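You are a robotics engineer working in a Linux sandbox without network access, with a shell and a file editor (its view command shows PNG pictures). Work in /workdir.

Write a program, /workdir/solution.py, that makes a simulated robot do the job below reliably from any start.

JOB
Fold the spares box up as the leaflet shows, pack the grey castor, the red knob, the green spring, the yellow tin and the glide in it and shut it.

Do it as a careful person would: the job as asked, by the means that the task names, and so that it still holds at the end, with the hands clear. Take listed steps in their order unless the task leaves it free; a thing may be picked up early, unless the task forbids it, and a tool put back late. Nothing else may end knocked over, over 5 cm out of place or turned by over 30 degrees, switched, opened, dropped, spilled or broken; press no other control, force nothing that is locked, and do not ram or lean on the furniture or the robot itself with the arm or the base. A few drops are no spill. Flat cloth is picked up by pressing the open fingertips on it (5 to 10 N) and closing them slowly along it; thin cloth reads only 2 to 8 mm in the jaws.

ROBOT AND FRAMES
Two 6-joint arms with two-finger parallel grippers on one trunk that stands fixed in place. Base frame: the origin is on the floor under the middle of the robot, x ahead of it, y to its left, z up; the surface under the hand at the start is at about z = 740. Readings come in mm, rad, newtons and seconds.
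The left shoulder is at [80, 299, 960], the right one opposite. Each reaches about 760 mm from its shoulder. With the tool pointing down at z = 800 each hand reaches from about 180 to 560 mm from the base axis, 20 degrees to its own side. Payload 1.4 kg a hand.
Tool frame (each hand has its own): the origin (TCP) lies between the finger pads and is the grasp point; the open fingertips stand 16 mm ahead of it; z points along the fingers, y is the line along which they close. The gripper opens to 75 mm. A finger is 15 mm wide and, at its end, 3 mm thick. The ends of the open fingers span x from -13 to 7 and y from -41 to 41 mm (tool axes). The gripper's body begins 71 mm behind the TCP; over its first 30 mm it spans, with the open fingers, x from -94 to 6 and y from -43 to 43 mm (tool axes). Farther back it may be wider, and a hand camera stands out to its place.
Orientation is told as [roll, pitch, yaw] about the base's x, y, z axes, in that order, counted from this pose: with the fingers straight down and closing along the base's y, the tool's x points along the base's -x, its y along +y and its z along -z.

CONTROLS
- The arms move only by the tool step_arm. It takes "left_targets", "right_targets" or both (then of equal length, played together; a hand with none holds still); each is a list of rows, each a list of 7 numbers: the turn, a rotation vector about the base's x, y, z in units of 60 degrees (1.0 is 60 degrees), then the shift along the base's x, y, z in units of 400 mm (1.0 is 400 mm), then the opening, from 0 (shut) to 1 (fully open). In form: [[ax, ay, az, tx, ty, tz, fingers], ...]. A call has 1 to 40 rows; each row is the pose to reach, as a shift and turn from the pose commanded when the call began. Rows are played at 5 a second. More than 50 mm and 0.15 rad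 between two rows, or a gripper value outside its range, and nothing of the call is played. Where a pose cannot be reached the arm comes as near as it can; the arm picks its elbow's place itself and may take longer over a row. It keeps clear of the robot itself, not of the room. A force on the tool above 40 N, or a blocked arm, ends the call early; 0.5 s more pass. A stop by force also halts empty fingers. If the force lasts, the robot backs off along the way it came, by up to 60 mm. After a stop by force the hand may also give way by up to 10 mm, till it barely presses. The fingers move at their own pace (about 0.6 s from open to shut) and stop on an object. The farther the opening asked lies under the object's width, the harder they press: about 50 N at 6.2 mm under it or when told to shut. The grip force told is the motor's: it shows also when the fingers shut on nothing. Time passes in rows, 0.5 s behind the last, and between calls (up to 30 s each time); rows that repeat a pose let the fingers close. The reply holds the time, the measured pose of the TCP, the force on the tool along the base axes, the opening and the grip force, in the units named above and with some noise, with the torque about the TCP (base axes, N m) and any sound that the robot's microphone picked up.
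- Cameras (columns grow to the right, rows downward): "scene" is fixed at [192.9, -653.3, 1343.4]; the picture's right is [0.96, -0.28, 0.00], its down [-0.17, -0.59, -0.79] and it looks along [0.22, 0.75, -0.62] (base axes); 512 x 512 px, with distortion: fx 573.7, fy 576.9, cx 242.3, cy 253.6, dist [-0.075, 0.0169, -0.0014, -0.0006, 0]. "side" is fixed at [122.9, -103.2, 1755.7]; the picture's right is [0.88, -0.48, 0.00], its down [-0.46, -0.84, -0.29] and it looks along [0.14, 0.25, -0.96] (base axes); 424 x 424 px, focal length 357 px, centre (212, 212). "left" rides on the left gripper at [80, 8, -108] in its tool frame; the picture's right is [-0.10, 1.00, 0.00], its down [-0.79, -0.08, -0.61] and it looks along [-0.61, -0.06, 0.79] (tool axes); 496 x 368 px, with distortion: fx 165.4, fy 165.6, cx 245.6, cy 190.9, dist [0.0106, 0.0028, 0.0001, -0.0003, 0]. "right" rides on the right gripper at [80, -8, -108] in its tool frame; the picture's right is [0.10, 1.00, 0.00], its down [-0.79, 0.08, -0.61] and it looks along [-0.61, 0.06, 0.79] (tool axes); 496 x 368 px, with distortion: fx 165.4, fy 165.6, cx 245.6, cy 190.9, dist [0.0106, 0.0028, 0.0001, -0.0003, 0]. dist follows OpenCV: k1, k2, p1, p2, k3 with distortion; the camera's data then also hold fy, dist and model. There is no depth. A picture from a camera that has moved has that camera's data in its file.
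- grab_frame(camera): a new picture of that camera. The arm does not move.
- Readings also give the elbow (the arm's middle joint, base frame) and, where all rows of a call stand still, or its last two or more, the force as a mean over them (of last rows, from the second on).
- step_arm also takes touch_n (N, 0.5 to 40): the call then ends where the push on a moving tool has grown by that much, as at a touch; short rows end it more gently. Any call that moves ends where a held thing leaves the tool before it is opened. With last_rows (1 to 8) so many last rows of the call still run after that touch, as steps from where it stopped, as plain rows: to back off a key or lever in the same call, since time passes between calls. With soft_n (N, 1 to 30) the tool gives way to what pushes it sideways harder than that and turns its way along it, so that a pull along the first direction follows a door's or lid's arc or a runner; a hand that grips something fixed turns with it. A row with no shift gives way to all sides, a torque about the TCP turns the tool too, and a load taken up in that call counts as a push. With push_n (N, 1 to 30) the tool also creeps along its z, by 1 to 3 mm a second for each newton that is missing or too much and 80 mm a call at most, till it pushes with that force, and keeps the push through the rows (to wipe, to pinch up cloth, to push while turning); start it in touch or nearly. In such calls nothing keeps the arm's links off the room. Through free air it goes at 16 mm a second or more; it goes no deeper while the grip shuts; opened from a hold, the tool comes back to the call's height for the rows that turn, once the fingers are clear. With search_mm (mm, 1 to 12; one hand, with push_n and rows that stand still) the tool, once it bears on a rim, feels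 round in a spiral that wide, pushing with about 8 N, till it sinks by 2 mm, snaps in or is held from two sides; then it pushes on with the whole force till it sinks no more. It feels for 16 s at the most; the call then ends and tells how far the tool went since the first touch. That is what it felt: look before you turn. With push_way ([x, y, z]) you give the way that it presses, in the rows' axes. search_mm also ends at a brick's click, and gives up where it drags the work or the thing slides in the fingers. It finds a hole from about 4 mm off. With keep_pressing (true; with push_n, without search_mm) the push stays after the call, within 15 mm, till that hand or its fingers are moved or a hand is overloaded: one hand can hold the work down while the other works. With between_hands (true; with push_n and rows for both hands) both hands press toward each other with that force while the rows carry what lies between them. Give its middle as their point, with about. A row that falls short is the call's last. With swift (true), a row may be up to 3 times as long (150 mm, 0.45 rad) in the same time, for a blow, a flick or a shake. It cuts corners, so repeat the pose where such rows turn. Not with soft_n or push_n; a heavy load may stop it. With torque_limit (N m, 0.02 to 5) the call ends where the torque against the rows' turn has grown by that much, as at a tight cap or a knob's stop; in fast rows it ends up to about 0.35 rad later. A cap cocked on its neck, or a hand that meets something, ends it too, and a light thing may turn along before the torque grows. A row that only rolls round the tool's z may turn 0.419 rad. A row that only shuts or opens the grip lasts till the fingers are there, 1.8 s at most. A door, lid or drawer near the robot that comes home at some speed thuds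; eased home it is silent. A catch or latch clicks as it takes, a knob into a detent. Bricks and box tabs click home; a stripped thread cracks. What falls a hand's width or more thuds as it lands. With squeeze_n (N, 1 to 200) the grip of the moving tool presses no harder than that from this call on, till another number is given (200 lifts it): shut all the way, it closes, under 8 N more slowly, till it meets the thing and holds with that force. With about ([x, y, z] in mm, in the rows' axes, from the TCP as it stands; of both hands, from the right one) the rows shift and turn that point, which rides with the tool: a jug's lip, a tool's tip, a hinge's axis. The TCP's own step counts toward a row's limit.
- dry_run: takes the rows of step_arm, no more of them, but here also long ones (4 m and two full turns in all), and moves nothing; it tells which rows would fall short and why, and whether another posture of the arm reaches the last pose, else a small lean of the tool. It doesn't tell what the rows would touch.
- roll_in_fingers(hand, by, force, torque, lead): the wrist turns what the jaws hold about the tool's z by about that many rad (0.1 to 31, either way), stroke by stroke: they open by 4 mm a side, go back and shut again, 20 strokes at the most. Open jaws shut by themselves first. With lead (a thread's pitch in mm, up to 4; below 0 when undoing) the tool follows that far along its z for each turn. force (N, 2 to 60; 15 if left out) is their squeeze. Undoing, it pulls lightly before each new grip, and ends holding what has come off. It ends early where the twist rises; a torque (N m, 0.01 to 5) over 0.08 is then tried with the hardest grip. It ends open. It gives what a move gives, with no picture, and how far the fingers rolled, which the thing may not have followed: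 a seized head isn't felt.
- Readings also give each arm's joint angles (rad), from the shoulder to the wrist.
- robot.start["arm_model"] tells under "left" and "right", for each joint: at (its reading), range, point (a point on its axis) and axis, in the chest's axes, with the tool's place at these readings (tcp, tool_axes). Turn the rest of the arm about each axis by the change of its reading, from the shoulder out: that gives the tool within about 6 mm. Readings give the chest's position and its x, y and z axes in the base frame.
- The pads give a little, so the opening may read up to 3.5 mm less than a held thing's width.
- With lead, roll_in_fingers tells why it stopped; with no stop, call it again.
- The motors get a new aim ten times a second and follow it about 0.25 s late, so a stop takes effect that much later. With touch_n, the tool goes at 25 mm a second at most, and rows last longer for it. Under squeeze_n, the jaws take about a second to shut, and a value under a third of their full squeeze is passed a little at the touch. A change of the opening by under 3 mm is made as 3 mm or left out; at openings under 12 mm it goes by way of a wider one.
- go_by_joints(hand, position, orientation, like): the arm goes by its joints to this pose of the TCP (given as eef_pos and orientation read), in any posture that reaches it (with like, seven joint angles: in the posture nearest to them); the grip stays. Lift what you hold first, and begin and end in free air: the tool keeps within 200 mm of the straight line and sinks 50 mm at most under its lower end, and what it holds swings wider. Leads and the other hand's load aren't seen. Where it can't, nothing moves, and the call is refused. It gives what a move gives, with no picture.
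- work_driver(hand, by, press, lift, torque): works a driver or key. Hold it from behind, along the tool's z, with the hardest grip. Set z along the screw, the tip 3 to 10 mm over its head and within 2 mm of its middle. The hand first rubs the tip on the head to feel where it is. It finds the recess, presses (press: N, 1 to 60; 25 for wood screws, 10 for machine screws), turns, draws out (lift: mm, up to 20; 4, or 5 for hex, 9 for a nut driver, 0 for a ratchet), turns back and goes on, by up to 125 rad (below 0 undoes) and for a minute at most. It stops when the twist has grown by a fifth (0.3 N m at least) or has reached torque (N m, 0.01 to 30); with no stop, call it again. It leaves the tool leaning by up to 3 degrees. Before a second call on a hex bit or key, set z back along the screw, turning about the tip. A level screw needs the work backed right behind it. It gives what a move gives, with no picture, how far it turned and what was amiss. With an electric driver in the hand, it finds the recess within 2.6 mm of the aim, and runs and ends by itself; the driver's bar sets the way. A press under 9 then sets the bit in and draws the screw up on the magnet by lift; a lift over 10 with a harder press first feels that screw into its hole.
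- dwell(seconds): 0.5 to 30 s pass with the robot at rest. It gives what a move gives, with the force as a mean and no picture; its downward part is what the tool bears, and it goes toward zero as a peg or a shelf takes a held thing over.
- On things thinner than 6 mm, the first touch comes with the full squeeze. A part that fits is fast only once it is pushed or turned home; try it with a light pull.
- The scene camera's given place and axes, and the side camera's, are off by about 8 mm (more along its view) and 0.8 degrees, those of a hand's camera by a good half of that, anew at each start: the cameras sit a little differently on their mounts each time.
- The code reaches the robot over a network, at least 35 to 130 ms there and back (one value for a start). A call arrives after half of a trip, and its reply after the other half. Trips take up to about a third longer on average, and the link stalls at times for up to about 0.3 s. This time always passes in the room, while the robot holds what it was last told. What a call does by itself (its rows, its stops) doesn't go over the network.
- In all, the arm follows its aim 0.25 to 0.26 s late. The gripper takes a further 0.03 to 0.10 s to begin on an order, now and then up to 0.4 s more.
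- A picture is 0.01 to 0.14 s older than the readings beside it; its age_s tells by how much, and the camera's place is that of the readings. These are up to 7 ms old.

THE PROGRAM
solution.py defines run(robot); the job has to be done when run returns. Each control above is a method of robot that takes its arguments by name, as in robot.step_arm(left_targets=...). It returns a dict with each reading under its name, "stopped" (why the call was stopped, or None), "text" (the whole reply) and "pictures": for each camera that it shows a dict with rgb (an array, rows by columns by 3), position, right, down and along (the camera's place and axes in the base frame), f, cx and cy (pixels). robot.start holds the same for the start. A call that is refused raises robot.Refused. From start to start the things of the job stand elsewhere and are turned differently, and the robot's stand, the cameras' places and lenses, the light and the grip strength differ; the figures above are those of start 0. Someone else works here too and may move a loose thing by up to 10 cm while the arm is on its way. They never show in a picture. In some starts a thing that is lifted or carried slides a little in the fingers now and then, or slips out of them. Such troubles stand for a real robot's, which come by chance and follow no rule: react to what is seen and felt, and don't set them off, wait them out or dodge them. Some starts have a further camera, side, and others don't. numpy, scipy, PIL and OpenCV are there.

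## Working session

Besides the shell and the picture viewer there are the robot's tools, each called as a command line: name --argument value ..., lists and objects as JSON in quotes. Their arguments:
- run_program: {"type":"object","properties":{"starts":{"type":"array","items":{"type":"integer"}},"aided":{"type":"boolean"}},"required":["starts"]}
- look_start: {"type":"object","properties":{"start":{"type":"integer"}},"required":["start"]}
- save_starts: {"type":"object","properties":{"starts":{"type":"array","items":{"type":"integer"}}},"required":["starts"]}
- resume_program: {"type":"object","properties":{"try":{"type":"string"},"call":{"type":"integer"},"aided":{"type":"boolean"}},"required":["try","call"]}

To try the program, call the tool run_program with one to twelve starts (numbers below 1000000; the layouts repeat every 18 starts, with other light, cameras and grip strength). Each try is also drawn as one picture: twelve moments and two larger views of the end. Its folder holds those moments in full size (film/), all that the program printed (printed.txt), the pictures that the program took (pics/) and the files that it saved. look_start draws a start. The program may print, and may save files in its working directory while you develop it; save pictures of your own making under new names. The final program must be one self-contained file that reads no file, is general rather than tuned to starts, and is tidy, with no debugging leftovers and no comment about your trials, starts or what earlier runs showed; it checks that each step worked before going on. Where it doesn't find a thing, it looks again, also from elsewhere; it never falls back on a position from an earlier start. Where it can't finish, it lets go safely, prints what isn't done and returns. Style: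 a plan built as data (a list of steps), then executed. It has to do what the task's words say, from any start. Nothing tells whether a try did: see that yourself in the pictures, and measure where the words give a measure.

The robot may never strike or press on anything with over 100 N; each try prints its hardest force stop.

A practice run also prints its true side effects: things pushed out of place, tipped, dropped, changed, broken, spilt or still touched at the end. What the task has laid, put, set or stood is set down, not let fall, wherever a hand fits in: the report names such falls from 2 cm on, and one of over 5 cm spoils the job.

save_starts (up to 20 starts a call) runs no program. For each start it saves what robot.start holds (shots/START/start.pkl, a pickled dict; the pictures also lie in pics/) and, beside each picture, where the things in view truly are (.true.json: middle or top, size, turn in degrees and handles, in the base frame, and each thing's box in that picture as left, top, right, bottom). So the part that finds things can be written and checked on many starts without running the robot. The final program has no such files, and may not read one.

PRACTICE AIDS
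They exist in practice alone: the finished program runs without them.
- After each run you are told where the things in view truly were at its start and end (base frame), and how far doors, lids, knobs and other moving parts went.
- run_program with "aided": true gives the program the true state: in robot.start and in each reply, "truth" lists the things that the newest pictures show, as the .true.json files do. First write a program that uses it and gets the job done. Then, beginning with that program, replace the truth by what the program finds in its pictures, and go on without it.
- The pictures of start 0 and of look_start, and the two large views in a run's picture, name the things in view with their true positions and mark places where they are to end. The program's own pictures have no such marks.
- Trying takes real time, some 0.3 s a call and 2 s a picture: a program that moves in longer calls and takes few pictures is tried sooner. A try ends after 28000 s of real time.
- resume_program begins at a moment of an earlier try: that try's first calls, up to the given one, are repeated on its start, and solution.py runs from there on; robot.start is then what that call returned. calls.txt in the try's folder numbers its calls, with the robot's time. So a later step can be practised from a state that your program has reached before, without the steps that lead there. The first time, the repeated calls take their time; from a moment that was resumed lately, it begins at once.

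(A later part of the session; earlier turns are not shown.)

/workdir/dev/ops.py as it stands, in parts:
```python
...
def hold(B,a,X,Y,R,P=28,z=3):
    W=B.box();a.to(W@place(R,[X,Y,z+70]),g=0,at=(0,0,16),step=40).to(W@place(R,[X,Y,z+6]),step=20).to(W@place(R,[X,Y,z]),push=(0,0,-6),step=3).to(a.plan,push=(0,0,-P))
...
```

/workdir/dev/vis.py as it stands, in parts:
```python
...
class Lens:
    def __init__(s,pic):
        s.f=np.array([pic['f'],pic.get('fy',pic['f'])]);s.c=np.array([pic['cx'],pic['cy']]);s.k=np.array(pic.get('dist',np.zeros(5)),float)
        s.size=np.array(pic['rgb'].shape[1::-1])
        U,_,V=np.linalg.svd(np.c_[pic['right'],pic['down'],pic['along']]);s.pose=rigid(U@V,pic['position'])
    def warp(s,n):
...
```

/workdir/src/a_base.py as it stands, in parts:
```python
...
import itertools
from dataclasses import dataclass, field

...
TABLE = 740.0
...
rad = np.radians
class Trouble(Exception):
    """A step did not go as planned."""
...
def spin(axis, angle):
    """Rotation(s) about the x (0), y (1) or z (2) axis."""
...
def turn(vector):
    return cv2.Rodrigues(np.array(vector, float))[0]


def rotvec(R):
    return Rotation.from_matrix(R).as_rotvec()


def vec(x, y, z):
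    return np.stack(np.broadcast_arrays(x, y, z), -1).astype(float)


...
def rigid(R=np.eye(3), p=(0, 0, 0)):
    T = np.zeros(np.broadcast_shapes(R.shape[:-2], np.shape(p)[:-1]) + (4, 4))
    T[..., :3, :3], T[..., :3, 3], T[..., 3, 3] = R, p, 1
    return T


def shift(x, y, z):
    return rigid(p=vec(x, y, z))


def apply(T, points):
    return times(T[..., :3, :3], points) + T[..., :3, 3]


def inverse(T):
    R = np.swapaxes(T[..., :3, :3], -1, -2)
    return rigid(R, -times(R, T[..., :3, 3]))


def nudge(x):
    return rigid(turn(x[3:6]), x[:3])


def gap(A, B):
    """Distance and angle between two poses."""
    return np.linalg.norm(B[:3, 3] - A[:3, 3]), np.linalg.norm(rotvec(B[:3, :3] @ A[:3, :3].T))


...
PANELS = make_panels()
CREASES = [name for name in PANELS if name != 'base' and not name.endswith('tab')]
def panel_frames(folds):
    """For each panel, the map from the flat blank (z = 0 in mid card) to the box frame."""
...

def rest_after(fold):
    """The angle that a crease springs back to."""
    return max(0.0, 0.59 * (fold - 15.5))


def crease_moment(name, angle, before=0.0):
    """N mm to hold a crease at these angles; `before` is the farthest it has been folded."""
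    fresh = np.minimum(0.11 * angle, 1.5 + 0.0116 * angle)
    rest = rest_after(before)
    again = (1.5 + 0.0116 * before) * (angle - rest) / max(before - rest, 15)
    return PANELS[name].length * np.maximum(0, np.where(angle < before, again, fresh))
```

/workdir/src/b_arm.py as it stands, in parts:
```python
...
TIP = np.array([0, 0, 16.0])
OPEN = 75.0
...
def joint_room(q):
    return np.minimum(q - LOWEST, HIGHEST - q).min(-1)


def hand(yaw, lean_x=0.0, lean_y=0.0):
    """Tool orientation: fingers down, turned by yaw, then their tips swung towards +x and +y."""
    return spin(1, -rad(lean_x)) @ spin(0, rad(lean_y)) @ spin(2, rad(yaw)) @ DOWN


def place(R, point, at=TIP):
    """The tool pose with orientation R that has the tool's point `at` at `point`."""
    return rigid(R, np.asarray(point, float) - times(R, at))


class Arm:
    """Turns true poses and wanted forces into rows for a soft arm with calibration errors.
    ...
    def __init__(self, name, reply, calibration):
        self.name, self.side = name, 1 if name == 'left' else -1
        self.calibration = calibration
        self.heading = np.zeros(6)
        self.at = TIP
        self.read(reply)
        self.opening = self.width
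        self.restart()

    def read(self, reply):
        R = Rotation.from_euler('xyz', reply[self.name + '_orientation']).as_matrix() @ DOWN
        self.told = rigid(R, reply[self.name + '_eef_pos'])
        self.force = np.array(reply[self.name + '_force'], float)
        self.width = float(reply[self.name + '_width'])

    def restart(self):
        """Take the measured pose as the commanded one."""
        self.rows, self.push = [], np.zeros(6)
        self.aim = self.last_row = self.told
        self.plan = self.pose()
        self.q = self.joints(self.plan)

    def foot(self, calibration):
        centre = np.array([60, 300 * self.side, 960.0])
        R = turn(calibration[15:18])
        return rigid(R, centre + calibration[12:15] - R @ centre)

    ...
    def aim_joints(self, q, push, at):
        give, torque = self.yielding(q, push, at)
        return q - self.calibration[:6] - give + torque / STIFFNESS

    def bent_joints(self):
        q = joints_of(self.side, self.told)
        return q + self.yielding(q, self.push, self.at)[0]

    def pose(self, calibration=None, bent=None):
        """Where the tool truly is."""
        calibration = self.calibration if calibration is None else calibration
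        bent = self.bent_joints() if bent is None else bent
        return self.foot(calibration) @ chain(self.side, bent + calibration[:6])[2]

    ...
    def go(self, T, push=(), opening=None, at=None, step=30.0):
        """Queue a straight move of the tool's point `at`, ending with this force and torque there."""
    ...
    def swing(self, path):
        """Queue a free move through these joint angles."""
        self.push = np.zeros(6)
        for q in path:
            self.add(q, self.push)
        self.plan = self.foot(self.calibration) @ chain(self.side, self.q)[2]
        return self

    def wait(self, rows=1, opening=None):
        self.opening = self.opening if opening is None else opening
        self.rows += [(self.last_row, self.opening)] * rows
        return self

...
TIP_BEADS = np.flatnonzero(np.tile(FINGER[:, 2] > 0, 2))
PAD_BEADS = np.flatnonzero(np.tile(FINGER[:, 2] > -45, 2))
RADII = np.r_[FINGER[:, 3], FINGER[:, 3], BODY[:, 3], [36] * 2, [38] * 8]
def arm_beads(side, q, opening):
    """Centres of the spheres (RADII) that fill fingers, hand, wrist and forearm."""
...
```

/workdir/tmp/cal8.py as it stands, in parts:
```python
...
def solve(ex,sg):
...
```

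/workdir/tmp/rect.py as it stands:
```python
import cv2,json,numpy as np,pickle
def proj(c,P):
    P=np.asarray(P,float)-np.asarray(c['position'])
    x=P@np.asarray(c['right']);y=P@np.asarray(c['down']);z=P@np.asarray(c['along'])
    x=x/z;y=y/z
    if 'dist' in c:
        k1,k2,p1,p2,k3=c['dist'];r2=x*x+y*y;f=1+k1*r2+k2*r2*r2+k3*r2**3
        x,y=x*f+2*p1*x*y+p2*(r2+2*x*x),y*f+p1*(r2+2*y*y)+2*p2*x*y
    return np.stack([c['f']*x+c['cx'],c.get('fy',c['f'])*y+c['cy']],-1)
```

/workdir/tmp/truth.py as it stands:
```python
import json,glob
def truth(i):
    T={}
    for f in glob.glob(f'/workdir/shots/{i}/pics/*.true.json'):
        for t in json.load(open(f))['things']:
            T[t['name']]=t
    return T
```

View /workdir/start0/pics/000_scene.png

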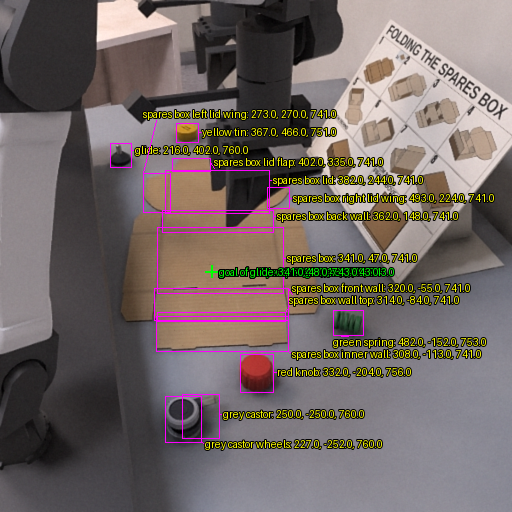

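View /workdir/tmp/leaf.png

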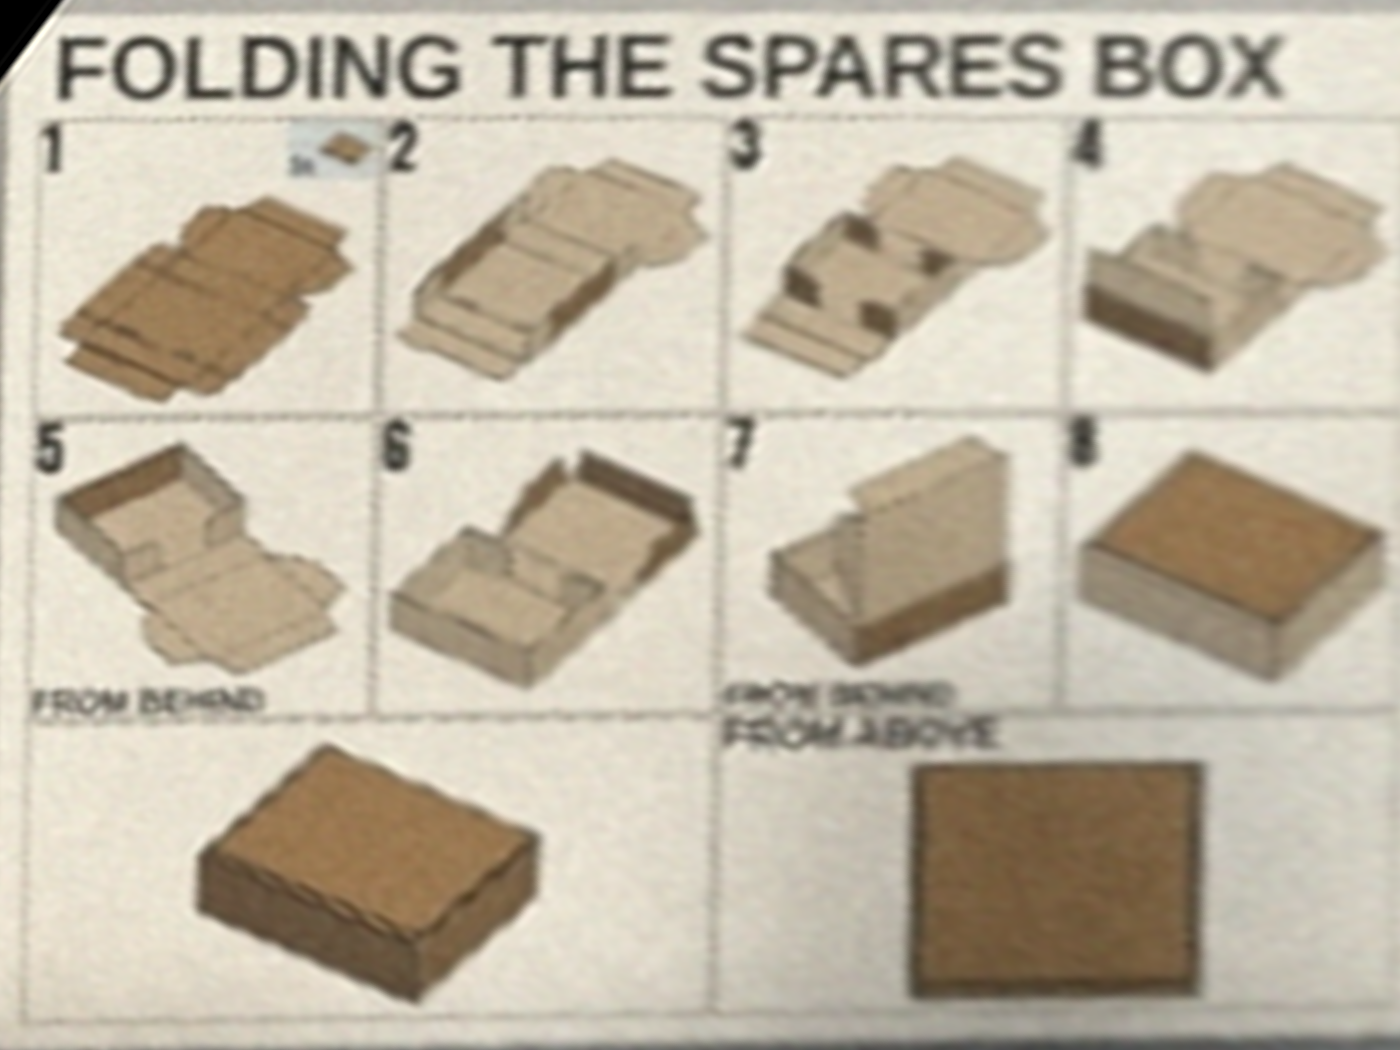

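```bash
cd /workdir; cat tmp/top.py; python3 -c "
import sys; sys.path.insert(0,'tmp')
from truth import truth
import json
T=truth(0)
for k,v in T.items(): print(k, {a:b for a,b in v.items() if a not in('box','name')})
"; cat solution.py | head -30
```

```text
import sys; sys.path.insert(0,'/workdir/tmp')
from rect import *
S=0.4
X,Y=np.meshgrid(900-np.arange(0,900*S)/S,650-np.arange(0,1300*S)/S,indexing='ij')
ims=[]
for i in (0,1,2,6,7,8,9,12,13,14,15,16):
    s=pickle.load(open(f'shots/{i}/start.pkl','rb'));c=s['pictures']['scene' if i!=13 else 'side']
    uv=proj(c,np.stack([X,Y,X*0+741],-1)).astype('f4')
    im=cv2.remap(c['rgb'][:,:,::-1].copy(),uv[...,0],uv[...,1],cv2.INTER_CUBIC)
    for x in range(100,900,100): cv2.line(im,(0,int((900-x)*S)),(520,int((900-x)*S)),(0,255,255),1) if x in(100,300,500,700) else None
    cv2.line(im,(260,0),(260,360),(0,255,255),1)
    cv2.putText(im,str(i),(10,30),0,1,(0,255,0),2)
    ims.append(im)
cv2.imwrite('tmp/a.png',np.vstack([np.hstack(ims[k:k+3]) for k in (0,3,6,9)]))
spares box {'centre': [341.0, 47.0, 741.0], 'size': [193.0, 153.0, 3.0], 'yaw': -12.0, 'tilt': 0, 'foot_top_z': [740.0, 743.0]}
grey castor {'centre': [250.0, -250.0, 760.0], 'size': [46.0, 16.0, 53.0], 'yaw': -85.0, 'tilt': 90, 'foot_top_z': [752.0, 768.0]}
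spares box inside {'top': [341.0, 48.0, 743.0], 'size': [166.0, 116.0], 'yaw': -12.0}
red knob {'centre': [332.0, -204.0, 756.0], 'size': [43.0, 43.0, 32.0], 'yaw': -166.0, 'tilt': 0, 'foot_top_z': [740.0, 772.0]}
green spring {'centre': [482.0, -152.0, 753.0], 'size': [28.0, 27.0, 36.0], 'yaw': -127.0, 'tilt': 90, 'foot_top_z': [740.0, 767.0]}
yellow tin {'centre': [367.0, 466.0, 751.0], 'size': [47.0, 47.0, 22.0], 'yaw': -59.0, 'tilt': 0, 'foot_top_z': [740.0, 762.0]}
glide {'centre': [216.0, 402.0, 760.0], 'size': [42.0, 42.0, 40.0], 'yaw': -35.0, 'tilt': 0, 'foot_top_z': [740.0, 780.0]}
spares box lid {'centre': [382.0, 244.0, 741.0], 'moves': 'turns', 'axis': [0.98, -0.21, 0.0], 'pivot': [368.0, 173.0, 741.0], 'now': 0.0, 'shut_open': [90.0, 0.0]}
spares box lid flap {'centre': [402.0, 335.0, 741.0], 'handles': [[405.0, 350.0, 741.0]], 'moves': 'turns', 'axis': [0.98, -0.21, 0.0], 'pivot': [397.0, 313.0, 741.0], 'now': 0.0, 'shut_open': [90.0, 0.0]}
spares box inner wall {'centre': [308.0, -113.0, 741.0], 'handles': [[304.0, -130.0, 741.0]], 'moves': 'turns', 'axis': [-0.98, 0.21, 0.0], 'pivot': [313.0, -87.0, 741.0], 'now': -0.0, 'shut_open': [90.0, 0.0]}
spares box left lid wing {'centre': [273.0, 270.0, 741.0], 'handles': [[259.0, 285.0, 741.0]], 'moves': 'turns', 'axis': [0.21, 0.98, 0.0], 'pivot': [292.0, 262.0, 741.0], 'now': 0.0, 'shut_open': [90.0, 0.0]}
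spares box wall top {'centre': [314.0, -84.0, 741.0], 'moves': 'turns', 'axis': [-0.98, 0.21, 0.0], 'pivot': [314.0, -80.0, 741.0], 'now': -0.0, 'shut_open': [90.0, 0.0]}
spares box front wall {'centre': [320.0, -55.0, 741.0], 'moves': 'turns', 'axis': [-0.98, 0.21, 0.0], 'pivot': [325.0, -28.0, 741.0], 'now': -0.0, 'shut_open': [90.0, 0.0]}
spares box right lid wing {'centre': [493.0, 224.0, 741.0], 'handles': [[512.0, 233.0, 741.0]], 'moves': 'turns', 'axis': [-0.21, -0.98, 0.0], 'pivot': [472.0, 225.0, 741.0], 'now': 0.0, 'shut_open': [90.0, 0.0]}
spares box back wall {'centre': [362.0, 148.0, 741.0], 'moves': 'turns', 'axis': [0.98, -0.21, 0.0], 'pivot': [357.0, 121.0, 741.0], 'now': -0.0, 'shut_open': [90.0, 0.0]}
grey castor wheels {'centre': [227.0, -252.0, 760.0], 'moves': 'turns', 'axis': [0.0, 0.0, 1.0], 'pivot': [227.0, -252.0, 760.0], 'now': -0.0, 'shut_open': [0.0, 360.0]}
import sys; sys.path.insert(0,'/workdir/dev')
from ops import *
def run(robot):
    B=resume(robot,'015',11);L,R=B.arms;rng=np.random.default_rng(1);D=[]
    L.to(place(hand(-30),[360,200,850]));R.to(place(hand(30),[360,-200,850]));B.run()
    row=lambda a,T:[*rotvec(T[:3,:3]@a.aim[:3,:3].T)/(np.pi/3),*(T[:3,3]-a.aim[:3,3])/400,a.g/75]
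    for gl,gr,N in ((0,0,130),(75,0,50)):
        L.to(L.plan,g=gl).wait(4);R.to(R.plan,g=gr).wait(4);B.run()
        for k in range(N):
            while 1:
                c=np.array([rng.uniform(270,440),rng.uniform(-90,90),800]);P={}
                for a in B.arms:
                    Rr=hand(-a.side*rng.uniform(-50,130),rng.uniform(-15,25),-a.side*rng.uniform(-5,35));p=c+rng.uniform(-1,1,3)*[50,0,30]
                    P[a]=[place(Rr,p+[0,a.side*y,0]) for y in np.arange(170,-1,-10)]
                if all(margin(joints_of(a.side,P[a][i]))>.05 for a in B.arms for i in (0,8,13)): break
            t=robot.dry_run(**{a.name+'_targets':[row(a,T) for T in P[a]] for a in B.arms})['text']
            D.append((gl,gr,P[L],P[R],t))
    for k in range(90):
        a=B.arms[0]
        while 1:
            Rr=hand(rng.uniform(-150,60),rng.uniform(-25,25),rng.uniform(-30,30));y=rng.uniform(0,250);z=rng.uniform(715,800)
            P=[place(Rr,[x,y,z]) for x in np.arange(330,119,-10)]
            if all(margin(joints_of(1,P[i]))>.05 for i in (0,6,12)): break
        t=robot.dry_run(left_targets=[row(a,T) for T in P])['text'];D.append((a.g,None,P,None,t))
        if k==45: L.to(L.plan,g=0).wait(4);R.to(place(hand(0),[330,-400,900]));B.run()
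    pickle.dump(D,open('dry.pkl','wb'));print(D[0][-1],D[1][-1],D[-1][-1])
```

```bash
cd /workdir; python3 - <<'E'
s=open('src/a_base.py').read()
i=s.index('def rest_after')
s=s[:i]+'''def rest_after(fold):
    """The angle that a crease springs back to."""
    return max(0.0, 0.59 * (fold - 15.5))


def crease_moment(name, angle, rest):
    """N mm to hold a crease, which now rests at `rest`, at this angle."""
    farthest = max(rest, 0) / 0.59 + 15.5
    share = np.clip((angle - rest) / (farthest - rest), 0, 1)
    return PANELS[name].length * (1.5 + 0.0116 * max(angle, farthest)) * share


def card_distance(points, name, frame):
    """Distance of points from a panel."""
    planes = PANELS[name].planes
    normals = planes[:, :3] @ frame[:3, :3].T
    out = np.maximum(points @ normals.T - (planes[:, 3] + normals @ frame[:3, 3]), 0)
    return np.hypot(out[..., 0] + out[..., 1], out[..., 2:].max(-1))
'''
open('src/a_base.py','w').write(s)
E
cat > src/c_sight.py <<'E'
from b_arm import *
# ---------------------------------------------------------------- seeing the card

MOUNT = {'left': rigid(turn([-0.4967, -0.5469, 1.6024]), [79.8, 7.7, -107.7]),
         'right': rigid(turn([-0.5342, -0.4843, 1.4156]), [79.8, -7.7, -107.7])}
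OPEN_TIPS = np.array([[6, -40, 16.5], [6, 40, 16.5]])


class Lens:
    """A picture with its camera model."""

    def __init__(self, picture):
        self.image = picture['rgb'].astype(np.float32)
        self.size = np.array(self.image.shape[1::-1])
        self.focal = np.array([picture['f'], picture.get('fy', picture['f'])])
        self.centre = np.array([picture['cx'], picture['cy']])
        self.dist = np.array(picture.get('dist', np.zeros(5)), float)
        U, _, V = np.linalg.svd(np.c_[picture['right'], picture['down'], picture['along']])
        self.pose = rigid(U @ V, picture['position'])

    def warp(self, n):
        x, y = n[..., 0], n[..., 1]
        r = np.minimum(x * x + y * y, 6.0)
        k1, k2, p1, p2, k3 = self.dist
        gain = 1 + r * (k1 + r * (k2 + r * k3))
        return np.stack([x * gain + 2 * p1 * x * y + p2 * (r + 2 * x * x),
                         y * gain + p1 * (r + 2 * y * y) + 2 * p2 * x * y], -1)

    def pixels(self, points):
        return self.warp(points[..., :2] / np.maximum(points[..., 2:], 1.0)) * self.focal + self.centre

    def rays(self, pixels):
        n = warped = (np.asarray(pixels, float) - self.centre) / self.focal
        for _ in range(5):
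            n = n + warped - self.warp(n)
        return vec(n[..., 0], n[..., 1], 1)

    def shows(self, points, border=6):
        pixels = self.pixels(points)
        return (points[..., 2] > 25) & (pixels > border).all(-1) & (pixels < self.size - 1 - border).all(-1)


def sample(image, pixels):
    flat = pixels.astype(np.float32).reshape(len(pixels), -1, 2)
    values = cv2.remap(image, flat[..., 0], flat[..., 1], cv2.INTER_LINEAR, borderMode=cv2.BORDER_REPLICATE)
    return values.reshape(pixels.shape[:-1] + image.shape[2:])


def warmth(rgb):
    return (rgb[..., 0] - rgb[..., 2]) / (rgb[..., 0] + rgb[..., 2] + 10)


def cast(frames, rays):
    """Depth of the first panel on each ray; frames map the panels to the camera."""
    depth = np.full(len(rays), np.inf)
    for name, T in frames.items():
        normals = PANELS[name].planes[:, :3] @ T[:3, :3].T
        slope = normals @ rays.T
        t = (PANELS[name].planes[:, 3] + normals @ T[:3, 3])[:, None] / np.where(abs(slope) < 1e-9, 1e-9, slope)
        enter, leave = np.where(slope < 0, t, -np.inf).max(0), np.where(slope >= 0, t, np.inf).min(0)
        depth = np.where((enter < leave) & (enter > 0), np.minimum(enter, depth), depth)
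    return depth


EDGE_POINTS = np.vstack([panel.edge_points for panel in PANELS.values()])
EDGE_OWNER = np.repeat(np.arange(len(PANELS)), [len(panel.edge_points) for panel in PANELS.values()])


def edge_points(frames, index=slice(None), ahead=0.0):
    T = np.array(list(frames.values()))[EDGE_OWNER[index]]
    return apply(T, EDGE_POINTS[index, :3] + ahead * EDGE_POINTS[index, 3:])


def silhouette(lens, frames):
    """The edge points on the card's outline in a picture: their numbers, pixels and outward normals."""
    points = edge_points(frames)
    pixels = lens.pixels(points)
    along = lens.pixels(edge_points(frames, ahead=1.0)) - pixels
    length = np.hypot(*along.T)
    index = np.flatnonzero(lens.shows(points) & (length * points[:, 2] / lens.focal[0] > 0.25))
    pixels, normals = pixels[index], along[index, ::-1] * [1, -1] / length[index, None]
    card = np.array([cast(frames, lens.rays(pixels + normals * k)) < np.inf for k in (-5, -2.5, -0.15, 0.15, 2.5, 5)])
    outward, inward = card[:3].all(0) & ~card[3:].any(0), card[3:].all(0) & ~card[:3].any(0)
    normals[inward] *= -1
    keep = outward | inward
    return index[keep], pixels[keep], normals[keep]


def find_edges(image, pixels, normals, span):
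    """How far along each normal the card ends against the table, and whether it was seen to."""
    span = span[:, None]
    reach = np.ceil(span.max())
    k = np.arange(-reach - 3, reach + 4.0)
    lines = pixels[:, None] + normals[:, None] * k[:, None]
    colour = np.mean([sample(image, lines + normals[:, None, ::-1] * [-j, j]) for j in (-1.2, 0, 1.2)], 0)
    u = colour[..., 0] - colour[..., 2]
    fall = (u[:, :-4] + 1.5 * u[:, 1:-3] - 1.5 * u[:, 3:-1] - u[:, 4:]) / 2.5
    inner, outer, here, k = colour[:, :-6], colour[:, 6:], fall[:, 1:-1], k[3:-3]
    good = ((here >= fall[:, :-2]) & (here > fall[:, 2:]) & (here > 12) & (abs(k) <= span) & (warmth(inner) > 0.09)
            & (warmth(outer) < np.minimum(warmth(inner) - 0.12, 0.08)) & (outer[..., 2] > 1.08 * inner[..., 2]))
    score = good * np.minimum(here, 45) * np.exp(-0.7 * (k / span) ** 2)
    best = score.argmax(1)
    a, b, c = (fall[np.arange(len(pixels)), best + j] for j in range(3))
    return k[best] + np.clip(0.5 * (a - c) / np.minimum(a - 2 * b + c, -1e-6), -0.5, 0.5), score.max(1) > 0


def find_fingertip(grey, pixel, r=14):
    """The pixel of the dark fingertip near this one, if it stands against an even background."""
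    u, v = pixel.astype(int)
    patch = grey[v - r:v + r + 8, u - r:u + r + 1]
    light, dark = np.median(patch[:r // 2]), np.percentile(patch[-8:], 15)
    if light < 1.5 * dark + 10:
        return None
    count, labels = cv2.connectedComponents((patch < (light + dark) / 2).astype(np.uint8))
    finger = (labels == np.bincount(labels[-1], minlength=count)[1:].argmax() + 1).astype(np.uint8)
    top = np.flatnonzero(finger.any(1))[0]
    near = cv2.dilate(finger, np.ones((5, 5)))
    ring = (cv2.dilate(near, np.ones((5, 5))) > near)[:top + 8]
    core = cv2.erode(finger, np.ones((3, 3)))[top + 4:top + 9] > 0
    if not 4 < top < len(patch) - 9 or not core.any():
        return None
    around = patch[:top + 8][ring]
    light = np.median(around)
    if around.std() > 0.08 * light:
        return None
    cover = np.clip((light - patch) / (light - np.median(patch[top + 4:top + 9][core])), 0, 1) * near
    widths = cover.sum(1)
    row = np.interp(2.0, np.maximum.accumulate(widths[:top + 6]), np.arange(top + 6))
    middles = cover @ np.arange(2 * r + 1) / np.maximum(widths, 1e-6)
    return np.array([u - r + np.interp(row + np.arange(2, 6), np.arange(len(patch)), middles).mean(), v - r + row])


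def slopes(function, x, index):
    """Jacobian of a function with respect to some entries of x."""
    value = function(x)
    J = np.zeros((len(value), len(x)))
    for i in index:
        J[:, i] = (function(x + 1e-5 * (np.arange(len(x)) == i)) - value) / 1e-5
    return J


class Belief:
    """Kalman filter for the box's place, its creases, both arms' calibration and one picture's jitter."""

    PLACE = np.arange(3)
    FOLDS = np.arange(3, 3 + len(CREASES))
    ARM = {'left': FOLDS[-1] + 1 + np.arange(18), 'right': FOLDS[-1] + 19 + np.arange(18)}
    JITTER = FOLDS[-1] + 37 + np.arange(6)

    def __init__(self):
        self.x = np.zeros(self.JITTER[-1] + 1)
        self.P = np.eye(len(self.x)) * 0.2 ** 2
        for index in self.ARM.values():
            self.expect(index, [0, -0.011, 0.012] + [0] * 11 + [-2, 0, -0.014, 0],
                        [0.01, 0.012, 0.015, 0.035, 0.03, 0.05, 4, 4, 5] + [0.008] * 3 + [5, 5, 5, 0.008, 0.008, 0.003])

    def box(self, x=None):
        x = self.x if x is None else x
        return rigid(spin(2, x[2]), [x[0], x[1], TABLE])

    def folds(self, x=None):
        return dict(zip(CREASES, (self.x if x is None else x)[self.FOLDS]))

    def expect(self, index, value, deviation):
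        self.x[index] = value
        self.P[index, :] = self.P[:, index] = 0
        self.P[index, index] = np.square(deviation)

    def expect_folds(self, folds, deviation):
        self.expect(self.FOLDS[[CREASES.index(name) for name in folds]], list(folds.values()), deviation)

    def loosen(self, mm):
        self.P[self.PLACE, self.PLACE] += np.square([mm, mm, mm / 150])

    def camera(self, arm, bent, x):
        calibration = x[self.ARM[arm.name]]
        return arm.pose(calibration, bent) @ MOUNT[arm.name] @ nudge(calibration[6:12]) @ nudge(x[self.JITTER])

    def see_fingertips(self, arm, lens):
        index = self.ARM[arm.name][6:12]
        for tip in OPEN_TIPS:
            def pixel(x):
                return lens.pixels(apply(inverse(MOUNT[arm.name] @ nudge(x[index])), tip))

            seen = find_fingertip(lens.image.mean(2), pixel(0 * self.x))
            if seen is None:
                continue
            J, error = slopes(pixel, self.x, index), seen - pixel(self.x)
            S = J @ self.P @ J.T + 0.25 * np.eye(2)
            if error @ np.linalg.solve(S, error) < 14:
                gain = self.P @ J.T @ np.linalg.inv(S)
                self.x, self.P = self.x + gain @ error, self.P - gain @ S @ gain.T

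    def see_card(self, arm, lens):
        """Fit the card's outline to a picture; returns the share of the outline that was found."""
        self.expect(self.JITTER, 0, [0.7] * 3 + [0.002] * 3)
        bent, x, C, W, share = arm.bent_joints(), self.x.copy(), self.P, np.linalg.inv(self.P), 0.0

        def view(x):
            return inverse(self.camera(arm, bent, x)) @ self.box(x)

        for round_ in range(7):
            V, frames = view(x), panel_frames(self.folds(x))
            index, pixels, normals = silhouette(lens, {name: V @ T for name, T in frames.items()})
            if len(index) < 8:
                break

            def across(V, points):
                return np.sum(lens.pixels(apply(V, points)) * normals, 1)

            points = edge_points(frames, index)
            J = (slopes(lambda x: across(view(x), points), x, np.r_[self.PLACE, self.ARM[arm.name], self.JITTER])
                 + slopes(lambda x: across(V, edge_points(panel_frames(self.folds(x)), index)), x, self.FOLDS))
            doubt = np.maximum(np.sum(J @ self.P * J, 1) * 0.36 ** round_, np.sum(J @ C * J, 1))
            span = np.clip(2.5 * np.sqrt(doubt), 3, 28)
            offset, found = find_edges(lens.image, pixels, normals, span)
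            J, offset, span, change = J[found], offset[found], span[found], np.zeros(len(x))
            for k in (2, 3, 5):
                scale = np.maximum(span / k, 0.6)
                weight = 0.2 / scale ** 2 / (1 + ((offset - J @ change) / scale) ** 2) ** 1.5
                H = W + J.T @ (J * weight[:, None])
                change = np.linalg.solve(H, J.T @ (weight * offset) - W @ (x - self.x))
            x, C = x + change, np.linalg.inv(H)
            share = np.sum(abs(offset - J @ change) < 1.2) / len(index)
        self.x, self.P = x, (C + C.T) / 2
        lens.pose = self.camera(arm, bent, x)
        return share
E
cat > src/d_plan.py <<'E'
from c_sight import *
# ---------------------------------------------------------------- choosing and making moves

SHELF = np.array([[1, 0, 0, 168], [0, 1, 0, 425], [0, -1, 0, 425], [0, 0, 1, 853], [0, 0, -1, -795.0]])
HOLD_FORCE = 21.0
UNLIMITED = 200


@dataclass
class Move:
    """A waypoint of a stroke. Pose, push and point hold one entry for each option of the stroke."""
    pose: np.ndarray
    opening: float = 0.0
    force: np.ndarray = (0.0, 0.0, 0.0)
    torque: np.ndarray = (0.0, 0.0, 0.0)
    at: np.ndarray = (0.0, 0.0, 16.0)
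    folds: dict = field(default_factory=dict)   # creases that the stroke has bent by then
    touches: tuple = ()                         # panels or spares that the pads may touch
    grip: float = 0.0                           # how far under `opening` the jaws are asked to go
    step: float = 30.0
    pause: int = 0

    def push(self):
        return np.concatenate(np.broadcast_arrays(self.force, self.torque), -1).astype(float)


def penalty(margin):
    return np.where(margin > 0, np.exp(-np.maximum(margin, 0)), np.inf)


def solid_distance(points, planes):
    return (points @ planes[:, :3].T - planes[:, 3]).max(-1)


def arm_gap(a, b):
    """Least distance between each of one arm's bead sets and each of the other's."""
    a, b = (np.float32(points - [350, 0, 850]) for points in (a, b))
    gaps = []
    for one in a:
        square = (b * b).sum(-1)[..., None] + (one * one).sum(-1) - 2 * b @ one.T
        gaps.append((np.sqrt(np.maximum(square, 0)) - np.float32(RADII[:, None] + RADII)).min((1, 2)))
    return np.array(gaps)


class Hands:
    """Both arms, what is known of the table, and moves that keep clear of it."""

    def __init__(self, robot):
        self.robot, self.belief = robot, Belief()
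        self.arms = [Arm(name, robot.start, self.belief.x[Belief.ARM[name]]) for name in ('left', 'right')]
        self.spares, self.obstacles = {}, []

    def other(self, arm):
        return self.arms[arm is self.arms[0]]

    def call(self, control, **arguments):
        return getattr(self.robot, control)(**arguments)

    def play(self, **options):
        """Play the queued rows of both arms together."""
        queues = {arm: arm.rows for arm in self.arms if arm.rows}
        for arm in self.arms:
            arm.rows = []
        count, text = max(map(len, queues.values()), default=0), ''
        for first in range(0, count, 40):
            parts = {arm: [rows[min(k, len(rows) - 1)] for k in range(first, min(count, first + 40))]
                     for arm, rows in queues.items()}
            targets = {arm.name + '_targets': [[*rotvec(T[:3, :3] @ arm.aim[:3, :3].T) / rad(60),
                                                *(T[:3, 3] - arm.aim[:3, 3]) / 400, opening / OPEN]
                                               for T, opening in part] for arm, part in parts.items()}
            try:
                reply = self.call('step_arm', **targets, **options)
            except self.robot.Refused as refusal:
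                for arm in parts:
                    arm.restart()
                raise Trouble(f'a move was refused: {refusal}') from None
            for arm in self.arms:
                arm.read(reply)
            for arm, part in parts.items():
                arm.aim = part[-1][0]
            text += reply['text']
            if reply['stopped'] or 'out of reach' in reply['text']:
                for arm in parts:
                    arm.restart()
                raise Trouble(f'a move was cut short: {reply["stopped"] or "out of reach"}')
        return text

    def picture(self, arm):
        lens = Lens(self.call('grab_frame', camera=arm.name)['pictures'][arm.name])
        arm.told = lens.pose @ inverse(MOUNT[arm.name])
        if arm.width > OPEN - 1:
            self.belief.see_fingertips(arm, lens)
        lens.pose = self.belief.camera(arm, arm.bent_joints(), self.belief.x)
        return lens

    def look(self, arm):
        lens = self.picture(arm)
        lens.share = self.belief.see_card(arm, lens)
        for each in self.arms:
            each.calibration = self.belief.x[Belief.ARM[each.name]]
        return lens

    def shapes(self, arm, q, opening, push=np.zeros(6), at=TIP):
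        """Beads of the arm as it stands, beads as its controller sees it, and the room left to its joints."""
        aim = arm.aim_joints(q, push, at)
        real = apply(arm.foot(arm.calibration), arm_beads(arm.side, q, opening))
        return real, arm_beads(arm.side, aim, opening), joint_room(aim)

    def margins(self, shapes, folds={}, touches=()):
        """Clearances, each in units of what is comfortable."""
        real, aimed, room = shapes
        tips, pads = np.zeros((2, len(RADII)))
        tips[TIP_BEADS] = pads[PAD_BEADS] = 999
        card, things = np.full((2,) + real.shape[:-1], 999.0)
        local = apply(inverse(self.belief.box()), real)
        for name, frame in panel_frames(self.belief.folds() | folds).items():
            card = np.minimum(card, card_distance(local, name, frame) + pads * (name in touches))
        for name, spare in self.spares.items():
            things = np.minimum(things, spare.distance(real) + pads * (name in touches))
        for planes in self.obstacles:
            things = np.minimum(things, (solid_distance(real, planes) - RADII - 6) / 2 + RADII)
        clearances = [(card + 1, 3), (things - 1, 5), (real[..., 2] - TABLE + tips, 3),
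                      (np.minimum(solid_distance(real, SHELF), solid_distance(aimed, SHELF)) - 2, 5)]
        return np.stack([room / 0.06] + [(d - RADII).min(-1) / unit for d, unit in clearances], -1)

    def rate(self, arm, moves):
        """The options of a stroke that can be made: their numbers, their costs and their beads at each move."""
        count = max(len(move.pose) for move in moves)
        joints = [np.broadcast_to(arm.joints(move.pose), (count, 6)) for move in moves]
        keep = np.flatnonzero(joint_room(np.array(joints)).min(0) > -0.05)
        cost, shapes = np.zeros((len(keep), 5)), []
        for move, q in zip(moves, joints):
            if not len(keep):
                break
            push, at = np.broadcast_to(move.push(), (count, 6)), np.broadcast_to(move.at, (count, 3))
            shape = self.shapes(arm, q[keep], move.opening, push[keep], at[keep])
            cost = np.maximum(cost, penalty(self.margins(shape, move.folds, move.touches)))
            good = np.isfinite(cost).all(1)
            keep, cost, shapes = keep[good], cost[good], [s[:, good] for s in shapes + [np.array(shape[:2])]]
        return keep, cost.sum(1), np.array(shapes)

    def choose(self, stroke, hold=None, arms=None):
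        """The best arm and option for a stroke, and the other arm's best option for holding the work meanwhile."""
        best, choice = np.inf, None
        for arm in arms or self.arms:
            moves = stroke.moves(stroke.options)
            keep, cost, shapes = self.rate(arm, moves)
            if not len(keep):
                continue
            cost = cost + stroke.cost(stroke.options[keep])
            if hold is None:
                if cost.min() < best:
                    best, choice = cost.min(), (arm, stroke.options[keep[cost.argmin()]], None)
                continue
            states = [move.folds for move in moves[::3]]
            held, held_cost, held_shapes = self.rate(self.other(arm), hold.moves(hold.options, states))
            if not len(held):
                continue
            total = cost[:, None] + held_cost + hold.cost(hold.options[held], stroke.options[keep])
            coarse = arm_gap_bound(shapes, held_shapes)
            total += penalty((coarse - 5) / 8)
            for flat in np.argsort(total, None)[:150]:
                i, j = np.unravel_index(flat, total.shape)
                if total[i, j] >= best:
                    break
                apart = min(arm_gap(held_shapes[[0, -1], k, j], shapes[:, k, i]).min() for k in (0, 1))
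                score = total[i, j] - penalty((coarse[i, j] - 5) / 8) + penalty((apart - 5) / 8)
                if score < best:
                    best, choice = score, (arm, stroke.options[keep[i]], hold.options[held[j]])
        return best, choice
E
```

```text
(no output)
```

```bash
cd /workdir; python3 - <<'E'
s=open('src/d_plan.py').read()
i=s.index('    def choose(')
s=s[:i]+'''    def choose(self, stroke, hold=None, arms=None):
        """The least cost of a stroke, its arm and option, and the other arm's option for holding meanwhile."""
        best, choice = np.inf, None
        moves = stroke.moves(stroke.options)
        for arm in arms or self.arms:
            keep, cost, shapes = self.rate(arm, moves)
            if not len(keep):
                continue
            cost = cost + stroke.cost(stroke.options[keep])
            if hold is None:
                if cost.min() < best:
                    best, choice = cost.min(), (arm, stroke.options[keep[cost.argmin()]], None)
                continue
            holding = hold.moves(hold.options)
            holding += [replace(holding[-1], folds=move.folds) for move in moves[::-2]]
            held, held_cost, held_shapes = self.rate(self.other(arm), holding)
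            for i in np.argsort(cost)[:200 * bool(len(held))]:
                total = cost[i] + held_cost + hold.cost(hold.options[held], stroke.options[keep[i]])
                crowding = np.zeros(len(held))
                for shape in shapes[::-2, :, i]:
                    for k in (0, 1):
                        j = np.flatnonzero(total + crowding < best)
                        crowding[j] = np.maximum(crowding[j], penalty((arm_gap(shape[k], held_shapes[-1, k, j]) - 5) / 8))
                j = np.argmin(total + crowding)
                if total[j] + crowding[j] < best:
                    best, choice = total[j] + crowding[j], (arm, stroke.options[keep[i]], hold.options[held[j]])
        return best, choice

    def route(self, arm, goal, opening):
        """Joint angles of a free way to a pose, or None."""
        other, best, choice = self.other(arm), np.inf, None
        beside = self.shapes(other, other.q, other.width, other.push, other.at)
        start = arm.plan
        for via, first, last in itertools.product(([], [arm.home]), (0, 45, 110), (0, 45, 110)):
            corners = arm.joints(np.array([start, shift(0, 0, first) @ start, *via, shift(0, 0, last) @ goal, goal]))
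            path = [corners[0]]
            for a, b in zip(corners, corners[1:]):
                n = int(np.ceil(np.max(abs(b - a) / [0.06, 0.07, 0.09, 0.11, 0.11, 0.13])))
                path += list(np.linspace(a, b, n + 1)[1:])
            if len(path) / 40 > best:
                continue
            shapes = self.shapes(arm, np.array(path), np.array([[arm.width], [opening]])[:, 0].max())
            apart = np.minimum(arm_gap(beside[0], shapes[0]), arm_gap(beside[1], shapes[1]))
            margins = np.c_[self.margins(shapes), (apart - 5) / 8]
            allowed = np.minimum(0, np.minimum(margins[0], margins[-1]) - 0.3)
            allowed[-1] = min(0, margins[0, -1] - 0.1)
            cost = len(path) / 40 + np.exp(-np.clip(margins / 3, -2, None)).sum() / 4
            if (margins >= allowed).all() and cost < best:
                best, choice = cost, path
        return choice

    def travel(self, arm, goal, opening=None):
        """Queue a move through free air; the other arm makes way if it has to."""
        opening = arm.opening if opening is None else opening
        path = self.route(arm, goal, opening)
        if path is None and not self.other(arm).push.any():
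            self.park(self.other(arm))
            path = self.route(arm, goal, opening)
        if path is None:
            raise Trouble(f'no free way for the {arm.name} arm')
        arm.swing(path[:len(path) // 2])
        arm.opening = opening
        return arm.swing(path[len(path) // 2:])

    def park(self, arm):
        if gap(arm.plan, arm.home)[0] > 25:
            path = self.route(arm, arm.home, arm.opening)
            if path is None:
                raise Trouble(f'no free way for the {arm.name} arm')
            arm.swing(path)
            self.play()

    def follow(self, arm, moves, holder=None):
        """Queue a stroke; the hand that holds the work leans against its sideways push."""
        for move in moves:
            arm.go(move.pose, move.push(), max(move.opening - move.grip, 0), np.array(move.at), move.step)
            arm.wait(move.pause)
            if holder:
                holder.wait(max(0, len(arm.rows) - len(holder.rows) - 1))
                holder.go(holder.plan, np.r_[-0.5 * move.push()[:2], holder.push[2]])
'''
s=s.replace('''def arm_gap(a, b):
    """Least distance between each of one arm's bead sets and each of the other's."""
    a, b = (np.float32(points - [350, 0, 850]) for points in (a, b))
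    gaps = []
    for one in a:
        square = (b * b).sum(-1)[..., None] + (one * one).sum(-1) - 2 * b @ one.T
        gaps.append((np.sqrt(np.maximum(square, 0)) - np.float32(RADII[:, None] + RADII)).min((1, 2)))
    return np.array(gaps)
''','''def arm_gap(one, many):
    """Least distance of one arm's beads from each set of the other's."""
    one, many = (np.float32(points - [350, 0, 850]) for points in (one, many))
    square = (many * many).sum(-1)[..., None] + (one * one).sum(-1) - 2 * many @ one.T
    return (np.sqrt(np.maximum(square, 0)) - np.float32(RADII[:, None] + RADII)).min((1, 2))
''')
s=s.replace('''def penalty(''','''@dataclass
class Stroke:
    """The ways to do one thing: rows of options, the moves for such rows, and how little each row is liked."""
    options: np.ndarray
    moves: callable
    cost: callable


def penalty(''')
s=s.replace("np.array([[arm.width], [opening]])[:, 0].max()","np.where(np.arange(len(path)) < len(path) // 2, arm.width, opening)")
open('src/d_plan.py','w').write(s)
s=open('src/a_base.py').read().replace('dataclass, field','dataclass, field, replace');open('src/a_base.py','w').write(s)
s=open('src/b_arm.py').read().replace("        self.at = TIP\n","        self.at = TIP\n        self.home = place(hand(0), [300, 320 * self.side, 930])\n");open('src/b_arm.py','w').write(s)
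E
```

```text
(no output)
```

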